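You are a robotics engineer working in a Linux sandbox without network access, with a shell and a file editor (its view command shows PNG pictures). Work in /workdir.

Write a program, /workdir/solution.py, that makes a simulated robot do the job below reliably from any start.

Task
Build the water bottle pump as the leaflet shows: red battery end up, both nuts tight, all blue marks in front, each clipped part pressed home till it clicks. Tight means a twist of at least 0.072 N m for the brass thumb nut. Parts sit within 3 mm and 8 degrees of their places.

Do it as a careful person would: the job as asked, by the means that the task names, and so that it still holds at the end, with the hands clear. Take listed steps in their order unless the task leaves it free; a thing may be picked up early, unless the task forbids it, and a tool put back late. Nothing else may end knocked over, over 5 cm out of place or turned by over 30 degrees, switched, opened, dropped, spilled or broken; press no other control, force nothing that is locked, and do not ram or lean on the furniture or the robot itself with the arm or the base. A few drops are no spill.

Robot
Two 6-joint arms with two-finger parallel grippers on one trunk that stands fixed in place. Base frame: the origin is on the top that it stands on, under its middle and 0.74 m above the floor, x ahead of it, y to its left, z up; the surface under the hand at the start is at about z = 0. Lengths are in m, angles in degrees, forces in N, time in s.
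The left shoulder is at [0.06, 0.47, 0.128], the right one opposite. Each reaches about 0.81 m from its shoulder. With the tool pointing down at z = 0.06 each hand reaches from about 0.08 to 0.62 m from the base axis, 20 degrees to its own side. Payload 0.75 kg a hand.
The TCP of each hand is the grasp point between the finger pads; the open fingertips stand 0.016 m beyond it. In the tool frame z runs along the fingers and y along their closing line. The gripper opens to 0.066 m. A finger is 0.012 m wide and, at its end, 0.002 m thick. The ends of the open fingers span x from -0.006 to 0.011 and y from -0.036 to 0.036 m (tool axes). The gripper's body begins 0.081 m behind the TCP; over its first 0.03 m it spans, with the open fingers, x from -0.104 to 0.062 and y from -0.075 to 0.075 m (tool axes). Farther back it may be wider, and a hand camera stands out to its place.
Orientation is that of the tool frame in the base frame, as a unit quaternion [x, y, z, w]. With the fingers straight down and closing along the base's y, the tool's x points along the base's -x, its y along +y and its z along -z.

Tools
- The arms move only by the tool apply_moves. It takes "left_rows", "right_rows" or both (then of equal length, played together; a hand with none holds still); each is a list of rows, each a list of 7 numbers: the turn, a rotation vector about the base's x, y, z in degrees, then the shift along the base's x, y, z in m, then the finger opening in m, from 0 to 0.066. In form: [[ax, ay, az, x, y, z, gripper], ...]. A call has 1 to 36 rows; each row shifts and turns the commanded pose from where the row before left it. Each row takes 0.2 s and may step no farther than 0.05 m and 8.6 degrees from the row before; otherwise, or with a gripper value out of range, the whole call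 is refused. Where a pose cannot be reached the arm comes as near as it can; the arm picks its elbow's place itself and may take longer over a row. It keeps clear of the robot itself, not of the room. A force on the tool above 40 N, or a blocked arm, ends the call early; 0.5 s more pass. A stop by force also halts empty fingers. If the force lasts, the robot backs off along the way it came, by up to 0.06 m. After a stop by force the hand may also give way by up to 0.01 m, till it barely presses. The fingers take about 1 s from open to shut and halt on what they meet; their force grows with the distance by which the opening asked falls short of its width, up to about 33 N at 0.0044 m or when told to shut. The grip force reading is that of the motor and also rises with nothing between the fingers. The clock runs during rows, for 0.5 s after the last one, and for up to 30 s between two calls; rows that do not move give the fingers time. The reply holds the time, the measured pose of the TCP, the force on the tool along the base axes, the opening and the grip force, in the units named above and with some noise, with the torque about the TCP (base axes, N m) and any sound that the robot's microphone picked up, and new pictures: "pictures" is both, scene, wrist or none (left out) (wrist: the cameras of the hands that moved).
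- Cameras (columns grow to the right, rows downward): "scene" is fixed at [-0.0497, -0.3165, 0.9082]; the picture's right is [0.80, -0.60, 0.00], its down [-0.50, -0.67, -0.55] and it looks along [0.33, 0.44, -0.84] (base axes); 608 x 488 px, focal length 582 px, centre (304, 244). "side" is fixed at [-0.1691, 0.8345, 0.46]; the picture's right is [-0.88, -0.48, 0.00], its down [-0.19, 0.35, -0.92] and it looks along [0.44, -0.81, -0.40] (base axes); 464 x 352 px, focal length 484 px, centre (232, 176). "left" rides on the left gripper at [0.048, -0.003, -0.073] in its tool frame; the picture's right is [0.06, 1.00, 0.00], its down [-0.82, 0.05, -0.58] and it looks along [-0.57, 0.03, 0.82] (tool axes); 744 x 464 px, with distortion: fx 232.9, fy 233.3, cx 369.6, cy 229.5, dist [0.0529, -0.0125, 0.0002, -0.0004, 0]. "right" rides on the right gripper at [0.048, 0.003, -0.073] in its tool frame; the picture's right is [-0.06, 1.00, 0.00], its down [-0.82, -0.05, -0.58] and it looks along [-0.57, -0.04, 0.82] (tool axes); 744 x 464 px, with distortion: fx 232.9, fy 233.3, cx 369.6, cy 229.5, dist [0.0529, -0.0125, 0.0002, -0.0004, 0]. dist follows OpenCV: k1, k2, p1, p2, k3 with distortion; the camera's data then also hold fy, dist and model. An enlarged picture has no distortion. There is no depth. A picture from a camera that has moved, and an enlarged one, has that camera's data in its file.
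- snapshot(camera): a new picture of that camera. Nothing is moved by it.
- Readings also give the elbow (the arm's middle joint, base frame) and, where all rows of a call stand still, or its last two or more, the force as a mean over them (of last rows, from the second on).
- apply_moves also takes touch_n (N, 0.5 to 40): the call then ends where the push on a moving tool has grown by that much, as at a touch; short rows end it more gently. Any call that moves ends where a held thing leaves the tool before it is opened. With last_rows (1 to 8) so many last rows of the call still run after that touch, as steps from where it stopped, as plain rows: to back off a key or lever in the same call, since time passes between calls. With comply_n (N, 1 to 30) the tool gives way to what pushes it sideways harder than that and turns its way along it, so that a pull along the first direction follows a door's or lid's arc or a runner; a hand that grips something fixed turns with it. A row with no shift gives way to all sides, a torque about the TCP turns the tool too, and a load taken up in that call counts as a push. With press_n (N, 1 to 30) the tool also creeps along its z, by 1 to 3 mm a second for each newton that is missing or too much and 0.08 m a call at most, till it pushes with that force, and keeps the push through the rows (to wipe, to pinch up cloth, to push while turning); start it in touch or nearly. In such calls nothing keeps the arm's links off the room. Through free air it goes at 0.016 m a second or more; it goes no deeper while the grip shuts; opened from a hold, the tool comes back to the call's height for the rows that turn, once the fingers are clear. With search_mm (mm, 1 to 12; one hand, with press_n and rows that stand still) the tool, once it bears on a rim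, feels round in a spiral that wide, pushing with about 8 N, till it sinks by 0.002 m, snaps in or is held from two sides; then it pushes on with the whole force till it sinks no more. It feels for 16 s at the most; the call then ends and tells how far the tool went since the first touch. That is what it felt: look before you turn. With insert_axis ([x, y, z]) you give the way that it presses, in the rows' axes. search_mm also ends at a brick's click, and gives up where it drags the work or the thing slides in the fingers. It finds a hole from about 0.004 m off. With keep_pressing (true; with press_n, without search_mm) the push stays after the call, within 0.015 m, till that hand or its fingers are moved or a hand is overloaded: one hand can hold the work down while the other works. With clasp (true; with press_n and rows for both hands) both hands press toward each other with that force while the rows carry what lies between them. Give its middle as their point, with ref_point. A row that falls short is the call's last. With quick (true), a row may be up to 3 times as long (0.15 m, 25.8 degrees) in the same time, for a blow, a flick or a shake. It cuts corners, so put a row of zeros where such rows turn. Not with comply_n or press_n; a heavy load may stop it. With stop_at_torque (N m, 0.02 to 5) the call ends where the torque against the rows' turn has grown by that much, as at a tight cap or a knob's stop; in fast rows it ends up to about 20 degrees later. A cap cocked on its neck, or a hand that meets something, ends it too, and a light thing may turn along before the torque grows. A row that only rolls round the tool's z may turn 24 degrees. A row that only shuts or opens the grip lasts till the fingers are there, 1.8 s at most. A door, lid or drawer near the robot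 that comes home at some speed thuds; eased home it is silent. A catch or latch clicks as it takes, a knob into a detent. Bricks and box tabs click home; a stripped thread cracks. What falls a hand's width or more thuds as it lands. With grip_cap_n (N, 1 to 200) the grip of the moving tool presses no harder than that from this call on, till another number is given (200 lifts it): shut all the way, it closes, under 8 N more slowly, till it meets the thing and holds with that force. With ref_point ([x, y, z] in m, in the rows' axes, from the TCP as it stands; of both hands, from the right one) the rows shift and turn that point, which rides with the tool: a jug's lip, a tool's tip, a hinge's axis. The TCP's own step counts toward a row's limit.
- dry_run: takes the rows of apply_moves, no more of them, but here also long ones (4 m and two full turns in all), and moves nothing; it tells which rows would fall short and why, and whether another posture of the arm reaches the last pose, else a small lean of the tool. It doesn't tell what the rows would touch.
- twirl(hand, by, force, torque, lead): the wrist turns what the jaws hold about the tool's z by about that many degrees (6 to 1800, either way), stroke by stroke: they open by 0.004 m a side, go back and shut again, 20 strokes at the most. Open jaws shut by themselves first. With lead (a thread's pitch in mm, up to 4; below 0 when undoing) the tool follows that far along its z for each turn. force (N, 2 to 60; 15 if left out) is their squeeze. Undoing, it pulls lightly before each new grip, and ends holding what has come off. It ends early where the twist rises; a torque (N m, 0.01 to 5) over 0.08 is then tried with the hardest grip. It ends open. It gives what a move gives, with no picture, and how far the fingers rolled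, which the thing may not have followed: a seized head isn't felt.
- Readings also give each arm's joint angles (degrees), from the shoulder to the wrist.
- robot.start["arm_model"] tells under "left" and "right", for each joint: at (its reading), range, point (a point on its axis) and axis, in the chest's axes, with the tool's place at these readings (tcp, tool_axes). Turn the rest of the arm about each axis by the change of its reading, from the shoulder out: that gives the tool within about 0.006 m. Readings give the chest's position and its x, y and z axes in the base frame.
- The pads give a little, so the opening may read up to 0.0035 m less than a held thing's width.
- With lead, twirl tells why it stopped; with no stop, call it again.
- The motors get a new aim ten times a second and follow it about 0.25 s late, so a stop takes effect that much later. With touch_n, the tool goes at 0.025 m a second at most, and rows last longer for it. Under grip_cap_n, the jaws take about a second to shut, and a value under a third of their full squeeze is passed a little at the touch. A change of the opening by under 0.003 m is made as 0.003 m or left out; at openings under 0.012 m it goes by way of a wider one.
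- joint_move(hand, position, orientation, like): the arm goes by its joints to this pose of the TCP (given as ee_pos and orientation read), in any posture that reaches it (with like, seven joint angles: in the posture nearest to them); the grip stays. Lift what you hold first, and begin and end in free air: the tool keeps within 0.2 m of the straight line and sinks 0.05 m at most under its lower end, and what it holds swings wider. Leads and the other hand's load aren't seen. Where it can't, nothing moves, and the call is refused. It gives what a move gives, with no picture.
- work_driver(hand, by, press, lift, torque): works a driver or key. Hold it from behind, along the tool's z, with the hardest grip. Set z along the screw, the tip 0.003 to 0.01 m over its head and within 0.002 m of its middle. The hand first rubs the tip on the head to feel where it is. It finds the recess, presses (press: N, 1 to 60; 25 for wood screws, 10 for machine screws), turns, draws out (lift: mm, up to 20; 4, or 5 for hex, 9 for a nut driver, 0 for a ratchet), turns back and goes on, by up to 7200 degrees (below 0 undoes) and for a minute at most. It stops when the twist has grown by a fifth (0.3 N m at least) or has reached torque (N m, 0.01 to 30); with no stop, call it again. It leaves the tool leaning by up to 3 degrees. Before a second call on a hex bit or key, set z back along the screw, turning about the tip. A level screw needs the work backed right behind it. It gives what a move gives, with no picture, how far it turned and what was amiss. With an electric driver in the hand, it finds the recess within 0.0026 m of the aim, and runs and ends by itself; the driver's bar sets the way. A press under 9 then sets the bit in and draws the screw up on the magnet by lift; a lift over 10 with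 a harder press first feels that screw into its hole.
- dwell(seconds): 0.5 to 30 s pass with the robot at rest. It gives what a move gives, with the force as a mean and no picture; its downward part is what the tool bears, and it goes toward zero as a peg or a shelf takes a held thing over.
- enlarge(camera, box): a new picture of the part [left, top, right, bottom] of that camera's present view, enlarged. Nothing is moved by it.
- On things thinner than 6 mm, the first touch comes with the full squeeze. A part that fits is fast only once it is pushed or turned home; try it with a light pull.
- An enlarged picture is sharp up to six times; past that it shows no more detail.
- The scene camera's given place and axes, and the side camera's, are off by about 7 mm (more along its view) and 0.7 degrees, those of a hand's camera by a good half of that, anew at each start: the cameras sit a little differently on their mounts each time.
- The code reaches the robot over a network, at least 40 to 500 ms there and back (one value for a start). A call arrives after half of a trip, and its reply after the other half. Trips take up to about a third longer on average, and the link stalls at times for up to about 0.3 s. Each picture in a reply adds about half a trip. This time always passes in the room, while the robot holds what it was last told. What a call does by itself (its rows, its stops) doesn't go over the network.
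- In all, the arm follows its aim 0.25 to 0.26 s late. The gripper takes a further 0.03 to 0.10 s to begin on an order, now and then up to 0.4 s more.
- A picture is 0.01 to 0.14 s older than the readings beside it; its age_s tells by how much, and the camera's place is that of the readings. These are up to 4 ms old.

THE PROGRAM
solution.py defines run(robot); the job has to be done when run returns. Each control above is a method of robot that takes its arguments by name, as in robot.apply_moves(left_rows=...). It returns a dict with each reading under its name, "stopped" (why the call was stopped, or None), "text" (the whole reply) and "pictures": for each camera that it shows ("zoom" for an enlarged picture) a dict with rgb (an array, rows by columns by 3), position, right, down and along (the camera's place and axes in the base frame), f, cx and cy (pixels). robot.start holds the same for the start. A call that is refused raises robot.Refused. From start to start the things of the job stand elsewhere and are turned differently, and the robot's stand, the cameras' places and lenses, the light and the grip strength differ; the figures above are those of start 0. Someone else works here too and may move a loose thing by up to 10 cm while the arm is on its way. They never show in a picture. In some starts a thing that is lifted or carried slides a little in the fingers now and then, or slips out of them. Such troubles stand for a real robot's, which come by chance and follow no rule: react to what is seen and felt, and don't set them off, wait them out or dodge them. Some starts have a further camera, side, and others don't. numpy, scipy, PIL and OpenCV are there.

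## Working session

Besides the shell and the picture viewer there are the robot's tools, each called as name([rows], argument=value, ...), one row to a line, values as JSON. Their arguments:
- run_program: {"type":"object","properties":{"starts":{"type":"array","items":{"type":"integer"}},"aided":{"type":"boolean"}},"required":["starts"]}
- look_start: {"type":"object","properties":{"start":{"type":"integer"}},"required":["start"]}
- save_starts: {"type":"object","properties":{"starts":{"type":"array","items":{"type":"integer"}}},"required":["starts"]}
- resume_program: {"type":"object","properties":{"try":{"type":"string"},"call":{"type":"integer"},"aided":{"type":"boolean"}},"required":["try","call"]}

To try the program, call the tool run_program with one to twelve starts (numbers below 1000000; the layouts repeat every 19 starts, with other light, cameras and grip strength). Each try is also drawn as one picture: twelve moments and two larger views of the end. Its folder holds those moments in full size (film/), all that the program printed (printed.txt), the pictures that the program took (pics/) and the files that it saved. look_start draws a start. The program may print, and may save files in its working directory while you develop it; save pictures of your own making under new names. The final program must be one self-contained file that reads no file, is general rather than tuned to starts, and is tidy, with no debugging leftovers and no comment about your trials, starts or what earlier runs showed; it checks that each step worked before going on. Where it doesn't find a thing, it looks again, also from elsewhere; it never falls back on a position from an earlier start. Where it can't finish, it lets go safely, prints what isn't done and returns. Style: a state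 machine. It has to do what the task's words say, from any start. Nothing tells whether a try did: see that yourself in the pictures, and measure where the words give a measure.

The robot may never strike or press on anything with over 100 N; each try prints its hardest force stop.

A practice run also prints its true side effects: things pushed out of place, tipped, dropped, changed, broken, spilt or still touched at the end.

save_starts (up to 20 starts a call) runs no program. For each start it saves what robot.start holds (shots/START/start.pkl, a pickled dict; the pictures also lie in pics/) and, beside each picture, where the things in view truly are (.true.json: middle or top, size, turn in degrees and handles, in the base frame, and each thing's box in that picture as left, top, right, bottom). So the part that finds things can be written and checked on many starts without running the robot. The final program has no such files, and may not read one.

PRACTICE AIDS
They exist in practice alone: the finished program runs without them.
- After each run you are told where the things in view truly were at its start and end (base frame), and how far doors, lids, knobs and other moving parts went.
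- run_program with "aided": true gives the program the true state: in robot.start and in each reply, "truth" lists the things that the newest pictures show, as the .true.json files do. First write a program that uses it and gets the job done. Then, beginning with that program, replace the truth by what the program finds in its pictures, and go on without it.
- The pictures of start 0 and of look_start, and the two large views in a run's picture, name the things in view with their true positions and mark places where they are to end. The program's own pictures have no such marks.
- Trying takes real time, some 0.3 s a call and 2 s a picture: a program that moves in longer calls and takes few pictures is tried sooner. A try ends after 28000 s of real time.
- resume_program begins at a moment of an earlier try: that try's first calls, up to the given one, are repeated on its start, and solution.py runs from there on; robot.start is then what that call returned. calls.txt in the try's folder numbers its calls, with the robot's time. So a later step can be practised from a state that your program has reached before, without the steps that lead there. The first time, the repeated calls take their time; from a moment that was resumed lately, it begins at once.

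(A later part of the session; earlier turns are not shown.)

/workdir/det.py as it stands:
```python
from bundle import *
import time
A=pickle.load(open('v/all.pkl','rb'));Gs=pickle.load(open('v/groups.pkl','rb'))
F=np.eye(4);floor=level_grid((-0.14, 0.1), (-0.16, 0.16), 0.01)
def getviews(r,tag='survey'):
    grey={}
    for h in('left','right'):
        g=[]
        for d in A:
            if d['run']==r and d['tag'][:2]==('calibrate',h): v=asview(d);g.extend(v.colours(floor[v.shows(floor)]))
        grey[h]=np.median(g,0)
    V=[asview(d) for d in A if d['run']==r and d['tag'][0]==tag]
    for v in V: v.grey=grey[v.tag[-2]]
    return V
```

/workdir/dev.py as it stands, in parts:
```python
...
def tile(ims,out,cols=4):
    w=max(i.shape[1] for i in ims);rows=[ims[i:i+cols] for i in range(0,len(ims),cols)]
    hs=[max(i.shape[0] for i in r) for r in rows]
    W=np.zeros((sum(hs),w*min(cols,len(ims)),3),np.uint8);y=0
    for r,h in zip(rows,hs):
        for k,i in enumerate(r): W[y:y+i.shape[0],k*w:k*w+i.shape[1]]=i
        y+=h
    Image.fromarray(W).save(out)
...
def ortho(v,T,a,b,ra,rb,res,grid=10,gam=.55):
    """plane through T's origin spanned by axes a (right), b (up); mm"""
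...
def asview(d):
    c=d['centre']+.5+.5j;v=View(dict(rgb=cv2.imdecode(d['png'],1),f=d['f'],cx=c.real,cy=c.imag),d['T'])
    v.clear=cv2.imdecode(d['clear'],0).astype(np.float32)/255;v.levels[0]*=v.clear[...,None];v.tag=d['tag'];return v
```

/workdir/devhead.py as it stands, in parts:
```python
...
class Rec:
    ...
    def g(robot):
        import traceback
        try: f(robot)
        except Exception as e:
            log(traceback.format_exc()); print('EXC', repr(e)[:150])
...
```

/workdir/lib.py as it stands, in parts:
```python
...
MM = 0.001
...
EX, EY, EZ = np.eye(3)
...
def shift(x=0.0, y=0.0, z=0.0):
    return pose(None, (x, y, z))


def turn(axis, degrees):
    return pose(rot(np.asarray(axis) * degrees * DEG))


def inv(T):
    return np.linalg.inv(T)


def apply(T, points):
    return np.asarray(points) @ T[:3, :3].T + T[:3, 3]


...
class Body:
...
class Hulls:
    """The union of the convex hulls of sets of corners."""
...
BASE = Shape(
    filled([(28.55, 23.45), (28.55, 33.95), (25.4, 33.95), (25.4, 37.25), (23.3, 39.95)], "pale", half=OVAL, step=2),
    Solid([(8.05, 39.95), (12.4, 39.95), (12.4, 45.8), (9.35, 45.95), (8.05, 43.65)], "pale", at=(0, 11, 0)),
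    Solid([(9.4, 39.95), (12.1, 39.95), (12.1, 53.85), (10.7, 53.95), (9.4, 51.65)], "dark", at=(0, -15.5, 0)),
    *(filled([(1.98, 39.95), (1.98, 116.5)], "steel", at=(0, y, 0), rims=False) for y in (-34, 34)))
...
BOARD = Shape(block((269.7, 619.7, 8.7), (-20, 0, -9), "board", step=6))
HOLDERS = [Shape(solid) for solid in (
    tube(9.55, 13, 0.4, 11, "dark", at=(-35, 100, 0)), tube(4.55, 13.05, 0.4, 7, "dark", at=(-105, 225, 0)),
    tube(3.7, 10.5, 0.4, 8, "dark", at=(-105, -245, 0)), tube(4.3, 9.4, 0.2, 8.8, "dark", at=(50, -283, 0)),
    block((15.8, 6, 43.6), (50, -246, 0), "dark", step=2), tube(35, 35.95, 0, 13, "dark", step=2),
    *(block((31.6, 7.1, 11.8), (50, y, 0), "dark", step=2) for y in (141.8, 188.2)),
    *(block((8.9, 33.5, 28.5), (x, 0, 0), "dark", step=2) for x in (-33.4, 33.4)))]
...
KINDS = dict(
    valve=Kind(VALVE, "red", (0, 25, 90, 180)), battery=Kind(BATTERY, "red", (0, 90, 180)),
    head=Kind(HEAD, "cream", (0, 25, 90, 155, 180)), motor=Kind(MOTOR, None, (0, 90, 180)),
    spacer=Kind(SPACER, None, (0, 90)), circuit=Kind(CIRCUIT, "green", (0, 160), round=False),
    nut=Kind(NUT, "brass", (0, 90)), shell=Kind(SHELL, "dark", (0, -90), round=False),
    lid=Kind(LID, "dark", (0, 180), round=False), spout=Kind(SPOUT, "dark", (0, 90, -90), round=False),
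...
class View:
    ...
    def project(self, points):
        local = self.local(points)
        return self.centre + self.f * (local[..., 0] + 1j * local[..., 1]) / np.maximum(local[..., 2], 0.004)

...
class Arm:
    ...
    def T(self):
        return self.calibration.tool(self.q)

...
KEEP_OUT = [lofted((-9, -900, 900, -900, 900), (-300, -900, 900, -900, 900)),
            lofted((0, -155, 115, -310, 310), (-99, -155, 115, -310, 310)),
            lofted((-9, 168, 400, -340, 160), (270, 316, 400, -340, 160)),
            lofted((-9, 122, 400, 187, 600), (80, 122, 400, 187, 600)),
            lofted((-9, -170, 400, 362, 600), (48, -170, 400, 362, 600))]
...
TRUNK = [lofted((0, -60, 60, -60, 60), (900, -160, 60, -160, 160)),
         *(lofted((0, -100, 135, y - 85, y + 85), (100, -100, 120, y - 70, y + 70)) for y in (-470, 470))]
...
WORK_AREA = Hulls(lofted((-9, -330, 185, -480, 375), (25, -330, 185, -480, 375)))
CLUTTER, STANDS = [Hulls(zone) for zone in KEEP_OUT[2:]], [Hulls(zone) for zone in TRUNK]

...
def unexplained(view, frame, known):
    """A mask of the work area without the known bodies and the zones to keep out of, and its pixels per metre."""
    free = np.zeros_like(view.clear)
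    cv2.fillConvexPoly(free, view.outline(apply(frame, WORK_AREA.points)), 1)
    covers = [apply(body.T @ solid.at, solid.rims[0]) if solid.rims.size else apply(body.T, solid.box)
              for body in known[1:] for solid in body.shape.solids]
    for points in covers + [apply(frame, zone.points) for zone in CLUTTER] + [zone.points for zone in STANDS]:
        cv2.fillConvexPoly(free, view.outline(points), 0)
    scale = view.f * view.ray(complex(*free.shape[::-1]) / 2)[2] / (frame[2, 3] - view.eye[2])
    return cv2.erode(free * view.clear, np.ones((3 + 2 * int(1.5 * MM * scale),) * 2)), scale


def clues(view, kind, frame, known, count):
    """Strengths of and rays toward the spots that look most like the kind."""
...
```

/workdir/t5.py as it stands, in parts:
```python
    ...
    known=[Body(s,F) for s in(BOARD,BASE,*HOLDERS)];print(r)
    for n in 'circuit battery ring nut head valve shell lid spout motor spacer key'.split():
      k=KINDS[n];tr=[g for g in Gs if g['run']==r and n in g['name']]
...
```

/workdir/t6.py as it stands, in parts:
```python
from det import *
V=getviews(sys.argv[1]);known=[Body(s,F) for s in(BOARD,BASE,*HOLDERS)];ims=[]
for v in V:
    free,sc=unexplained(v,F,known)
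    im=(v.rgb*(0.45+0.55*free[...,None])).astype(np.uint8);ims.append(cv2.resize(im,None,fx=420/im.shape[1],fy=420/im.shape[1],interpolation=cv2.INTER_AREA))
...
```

View /workdir/v/a.png

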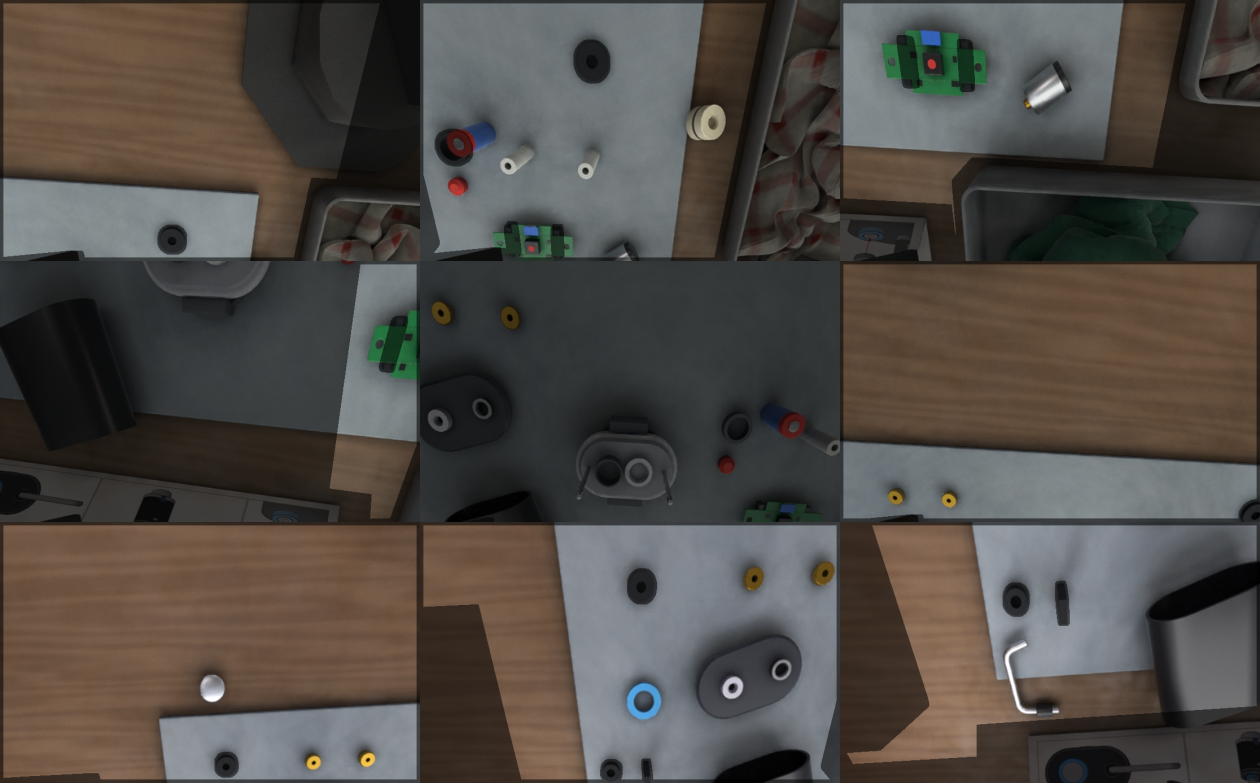

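```bash
cd /workdir && export OMP_NUM_THREADS=1 OPENBLAS_NUM_THREADS=1 && python3 - <<'E'
s=open('src/g_find.py').read()
s=s.replace("""CLUTTER, STANDS = [Hulls(zone) for zone in KEEP_OUT[2:]], [Hulls(zone) for zone in TRUNK]""",
"""CLUTTER = [Hulls(zone).points for zone in KEEP_OUT[2:]]
STANDS = [points[points[:, 2] < 0.12] for points in (Hulls(zone).points for zone in TRUNK)]""")
s=s.replace("""[apply(frame, zone.points) for zone in CLUTTER] + [zone.points for zone in STANDS]""","""[apply(frame, zone) for zone in CLUTTER] + STANDS""")
open('src/g_find.py','w').write(s)
s=open('det.py').read()+"""
lib.STANDS[:]=[p-[.345,.06,.009] for p in lib.STANDS]
"""
open('det.py','w').write(s)
s=open('t5.py').read()
i=s.index("    known=")
open('t5.py','w').write("from det import *\nfor r in sys.argv[1:]:\n    V=getviews(r)\n"+s[i:].replace("lid spout motor spacer key","lid motor spacer key spout"))
E
cat src/*.py > lib.py; (python3 t5.py 13:0 13:2 13:6 > /tmp/a.txt &  python3 t5.py 13:11 13:13 13:15 > /tmp/b.txt; wait); cat /tmp/a.txt /tmp/b.txt
```

```text
13:0
  circuit 1.3 0.65/3(1,1);  battery 0.7 0.75/2(0,0);  ring 0.3 0.80/1(2,13);  nut 0.2 0.68/3(1,1);  nut 0.2 0.64/3(1,2);  head 0.4 0.72/1(3,1);  valve 0.3 0.74/2(1,1);  shell 0.7 0.80/1(1,180);  lid 0.9 0.66/2(1,0);  motor 2.0 0.65/2(1,0) 0.59/1(3,0) 0.59/1(3,0) 0.28/1;  spacer 1.3 0.66/2(1,1) 0.39/1;  spacer 1.5 0.70/1(3,2) 0.39/1;  key 0.5 0.73/1(3,4) 0.32/1;  spout 11.7 0.43/2;
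13:2
  circuit 7.9 0.55/2(1,0) 0.54/2(10,180) 0.51/2(1,1) 0.50/3(0,1) 0.47/2(9,177);  battery 0.7 0.61/2(1,0);  ring 0.4 0.77/2(2,16);  nut 0.3 0.62/3(2,1) 0.59/3(1,3);  nut 0.4 0.61/3(1,3) 0.61/3(1,3) 0.61/3(1,2);  head 2.1 0.52/2(2,4) 0.44/3(1,4) 0.44/3(1,1) 0.39/3(1,5);  valve 0.2 0.80/1(2,2);  shell 5.3 0.54/1(1,0) 0.52/2(1,180);  lid 5.7 0.56/2(1,0) 0.56/2(1,0) 0.25/2;  motor 2.4 0.42/2(3,2) 0.39/2(2,2) 0.31/1;  spacer 2.6 0.57/2(1,1) 0.56/2(1,1) 0.32/1 0.30/1;  spacer 2.2 0.64/1(1,1) 0.32/1 0.30/1;  key 1.1 0.73/1(3,12) 0.26/2;  spout 11.4 0.37/1(4,12);
13:6
  circuit 1.0 0.70/2(1,1);  battery 0.7 0.75/2(0,0);  ring 0.3 0.80/1(3,3);  nut 0.2 0.64/3(1,2);  nut 0.2 0.62/1(5,4);  head 0.4 0.78/1(2,14);  valve 0.2 0.72/2(0,1);  shell 5.5 0.56/2(1,1) 0.27/3(10,90) 0.27/2(7,0);  lid 0.8 0.63/2(1,0);  motor 2.7 0.50/2(2,1) 0.49/2(2,1) 0.48/2(2,1);  spacer 2.6 0.65/1(1,1) 0.42/2 0.40/2 0.39/2 0.35/3 0.30/2 0.26/3;  spacer 2.6 0.64/1(1,1) 0.42/2 0.40/2 0.39/2 0.35/3 0.30/2 0.26/3;  key 2.5 0.39/2 0.36/2 0.33/2 0.30/1 0.30/2 0.29/2 0.26/2;  spout 11.8 0.33/2;
13:11
  circuit 1.2 0.62/3(1,1);  battery 1.1 0.58/2(7,1) 0.58/2(2,2);  ring 0.3 0.87/1(0,5);  nut 0.3 0.63/3(1,3) 0.60/3(1,2);  nut 0.2 0.69/2(2,2);  head 0.5 0.64/2(2,0);  valve 0.2 0.78/1(1,2);  shell 0.7 0.79/1(4,178);  lid 1.4 0.68/1(0,0);  motor 2.2 0.58/2(1,2) 0.46/1(2,0) 0.45/1(2,1) 0.27/1;  spacer 1.5 0.79/1(2,0) 0.41/1 0.41/1 0.33/1;  spacer 1.5 0.73/1(1,0) 0.41/1 0.41/1 0.33/1;  key 0.5 0.74/1(3,29) 0.34/1;  spout 11.7 0.58/1(7,1) 0.32/2 0.31/2 0.28/2;
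13:13
  circuit 1.2 0.68/2(0,1);  battery 0.7 0.75/2(0,0);  ring 0.4 0.72/2(4,19);  nut 0.4 0.67/2(2,1) 0.57/2(0,1) 0.55/2(1,6);  nut 0.5 0.57/2(0,1) 0.55/2(1,6);  head 0.5 0.62/2(1,1);  valve 0.2 0.80/1(1,4);  shell 5.8 0.58/2(1,1) 0.58/2(1,179) 0.31/1;  lid 5.8 0.61/2(0,0) 0.61/2(0,0);  motor 2.5 0.53/3(1,0) 0.52/3(1,0) 0.52/2(1,1) 0.51/3(1,0) 0.35/1 0.27/2;  spacer 1.2 0.68/2(0,0) 0.36/1 0.33/1 0.30/1;  spacer 1.2 0.65/1(2,0) 0.36/1 0.33/1 0.30/1;  key 0.3 0.75/1(4,27);  spout 11.7 0.25/1;
13:15
  circuit 1.1 0.72/2(0,0);  battery 0.8 0.79/2(1,0);  ring 0.7 0.71/1(4,0) 0.58/2(1,34);  nut 0.2 0.64/3(0,1);  nut 0.2 0.67/3(0,1);  head 0.5 0.67/2(1,1);  valve 0.2 0.78/1(1,1);  shell 0.8 0.70/1(1,0);  lid 5.5 0.57/2(0,1) 0.57/2(0,1) 0.36/2(4,166);  motor 2.9 0.56/2(1,0) 0.55/2(1,0) 0.45/3(1,0) 0.28/1 0.25/2;  spacer 2.3 0.70/2(1,0) 0.38/1 0.38/1 0.27/1;  spacer 2.2 0.75/1(8,12) 0.38/1 0.38/1 0.27/1;  key 2.6 0.48/2 0.47/2(2,6) 0.44/1(8,73) 0.43/1(4,36) 0.38/1 0.37/2 0.37/2 0.32/1;  spout 11.6 0.42/1(7,5) 0.42/1(8,1) 0.28/1;
```

```bash
cd /workdir && export OMP_NUM_THREADS=1 OPENBLAS_NUM_THREADS=1 && cat > t6.py <<'E'
from det import *
ims=[]
for r in sys.argv[1:]:
  V=getviews(r);known=[Body(s,F) for s in(BOARD,BASE,*HOLDERS)]
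  known+=[Body(KINDS[n].shape,g['T']) for g in Gs if g['run']==r for n in KINDS if n in g['name'] and n not in('key','spout')]
  for v in V:
    free,sc=unexplained(v,F,known);cl=clues(v,KINDS['key'],F,known,3)
    if not cl: continue
    im=(v.rgb*(0.45+0.55*free[...,None])).astype(np.uint8)
    for s,ray in cl:
        p=v.project(v.eye+ray);cv2.circle(im,(int(p.real),int(p.imag)),25,(255,255,0),2);cv2.putText(im,f'{s:.2f}',(int(p.real)-30,int(p.imag)+50),0,.9,(255,255,0),2)
    ims.append(cv2.resize(im,None,fx=380/im.shape[1],fy=380/im.shape[1],interpolation=cv2.INTER_AREA))
tile(ims,'v/a.png',4)
E
python3 t6.py 13:6 13:15
```

```text
(no output)
```

View /workdir/v/a.png

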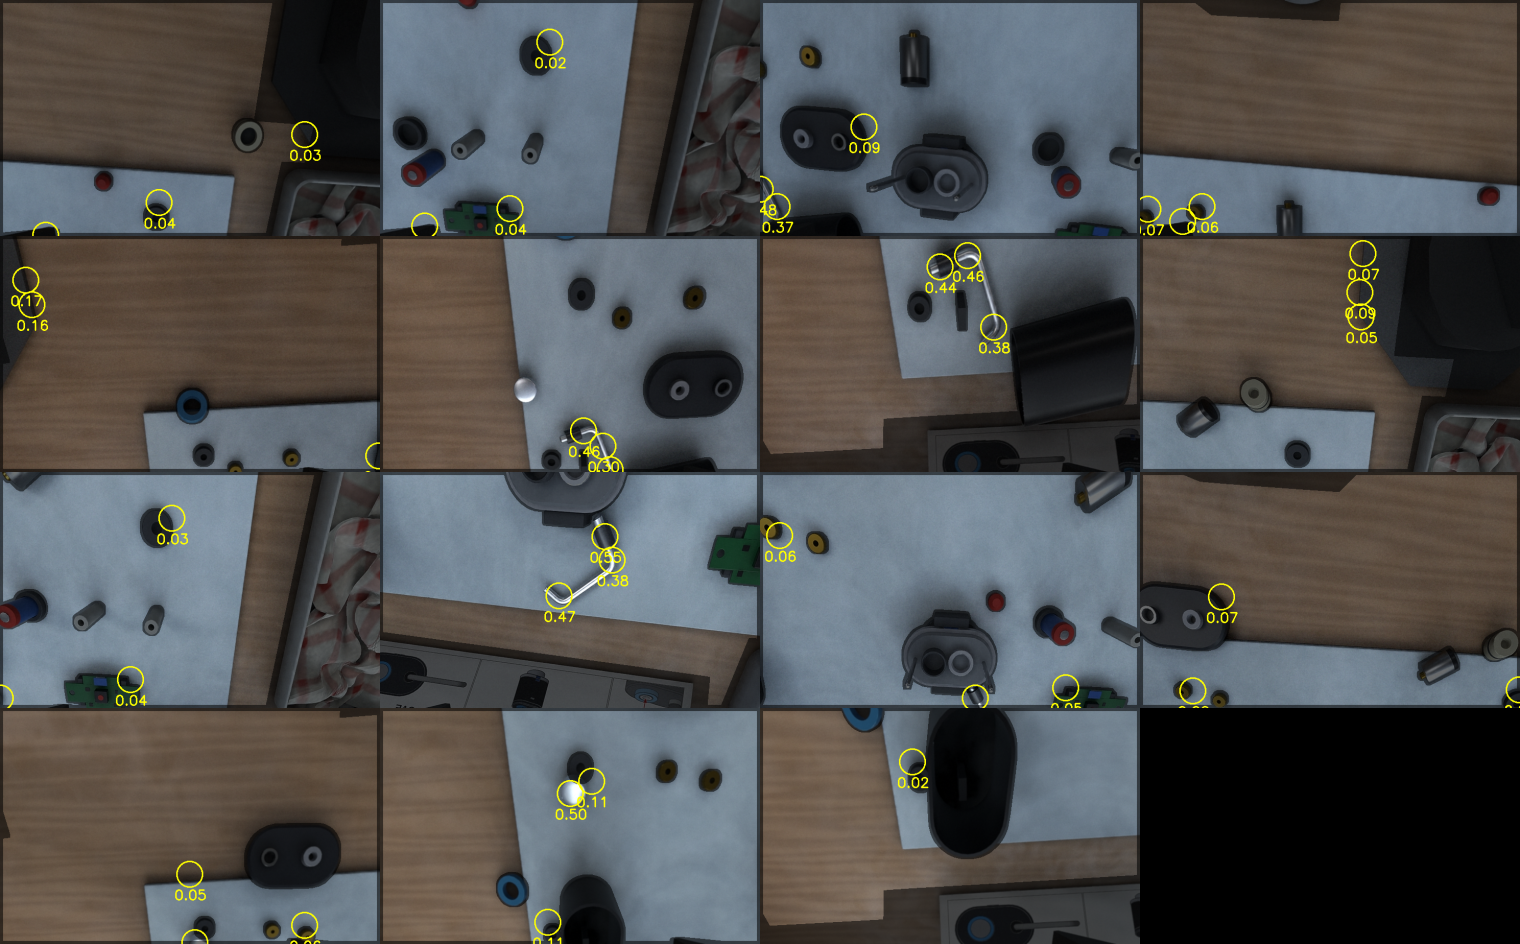

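```bash
cd /workdir && export OMP_NUM_THREADS=1 OPENBLAS_NUM_THREADS=1 && cat > t6.py <<'E'
from det import *
ims=[]
for r in sys.argv[1:]:
  for d in A:
    if d['run']==r and d['tag'][0]=='part' and 'shell' in d['tag'][1]['name']:
        v=asview(d);im=(255*(v.rgb/255.)**.5).astype(np.uint8)[:,100:-100];ims.append(cv2.resize(im,None,fx=370/im.shape[1],fy=370/im.shape[1],interpolation=cv2.INTER_AREA))
tile(ims,'v/a.png',4)
E
python3 t6.py 13:15 13:0 13:13
```

```text
(no output)
```

View /workdir/v/a.png

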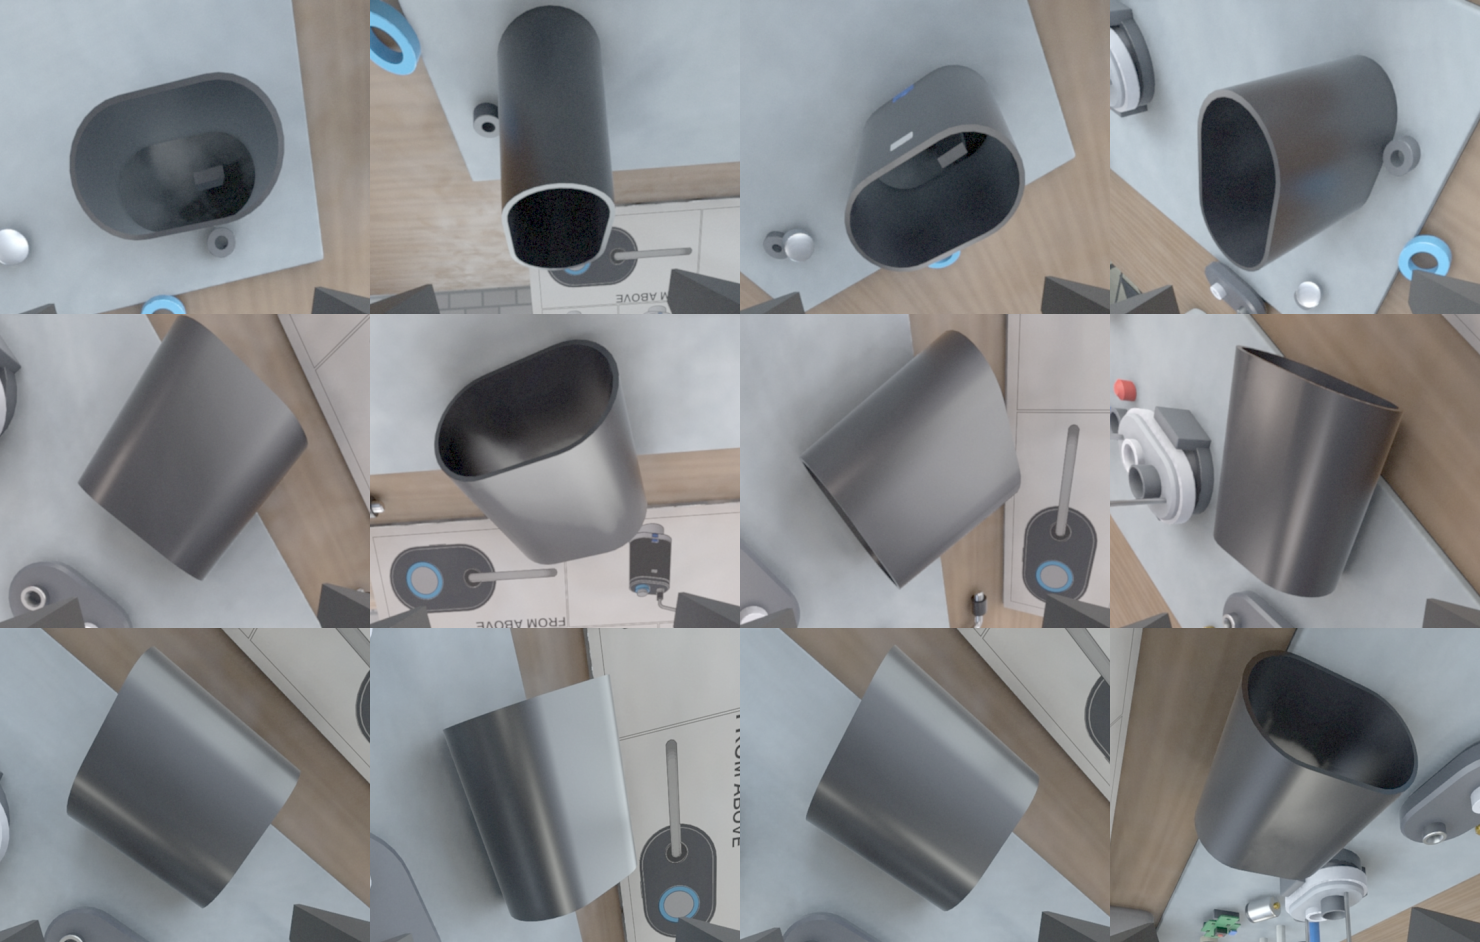

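```bash
cd /workdir && export OMP_NUM_THREADS=1 OPENBLAS_NUM_THREADS=1 && cat > t6.py <<'E'
from det import *
r='13:15'
D=[d for d in A if d['run']==r and d['tag'][0]=='part' and 'shell' in d['tag'][1]['name']]
g=[g for g in Gs if g['run']==r and 'shell' in g['name']][0];T=g['T'];v=asview(D[2])
if T[2,2]<0: T=T@shift(z=.0944)@turn(EX,180)
if apply(inv(T),v.eye)[0]>0: T=T@turn(EZ,180)
print(apply(inv(T),v.eye))
tile([ortho(v,T@shift(x=-x*MM),EY,EZ,(-30,30),(-10,100),.2) for x in (28.5,29)],'v/a.png')
E
python3 t6.py
```

```text
[-0.09  0.04  0.27]
```

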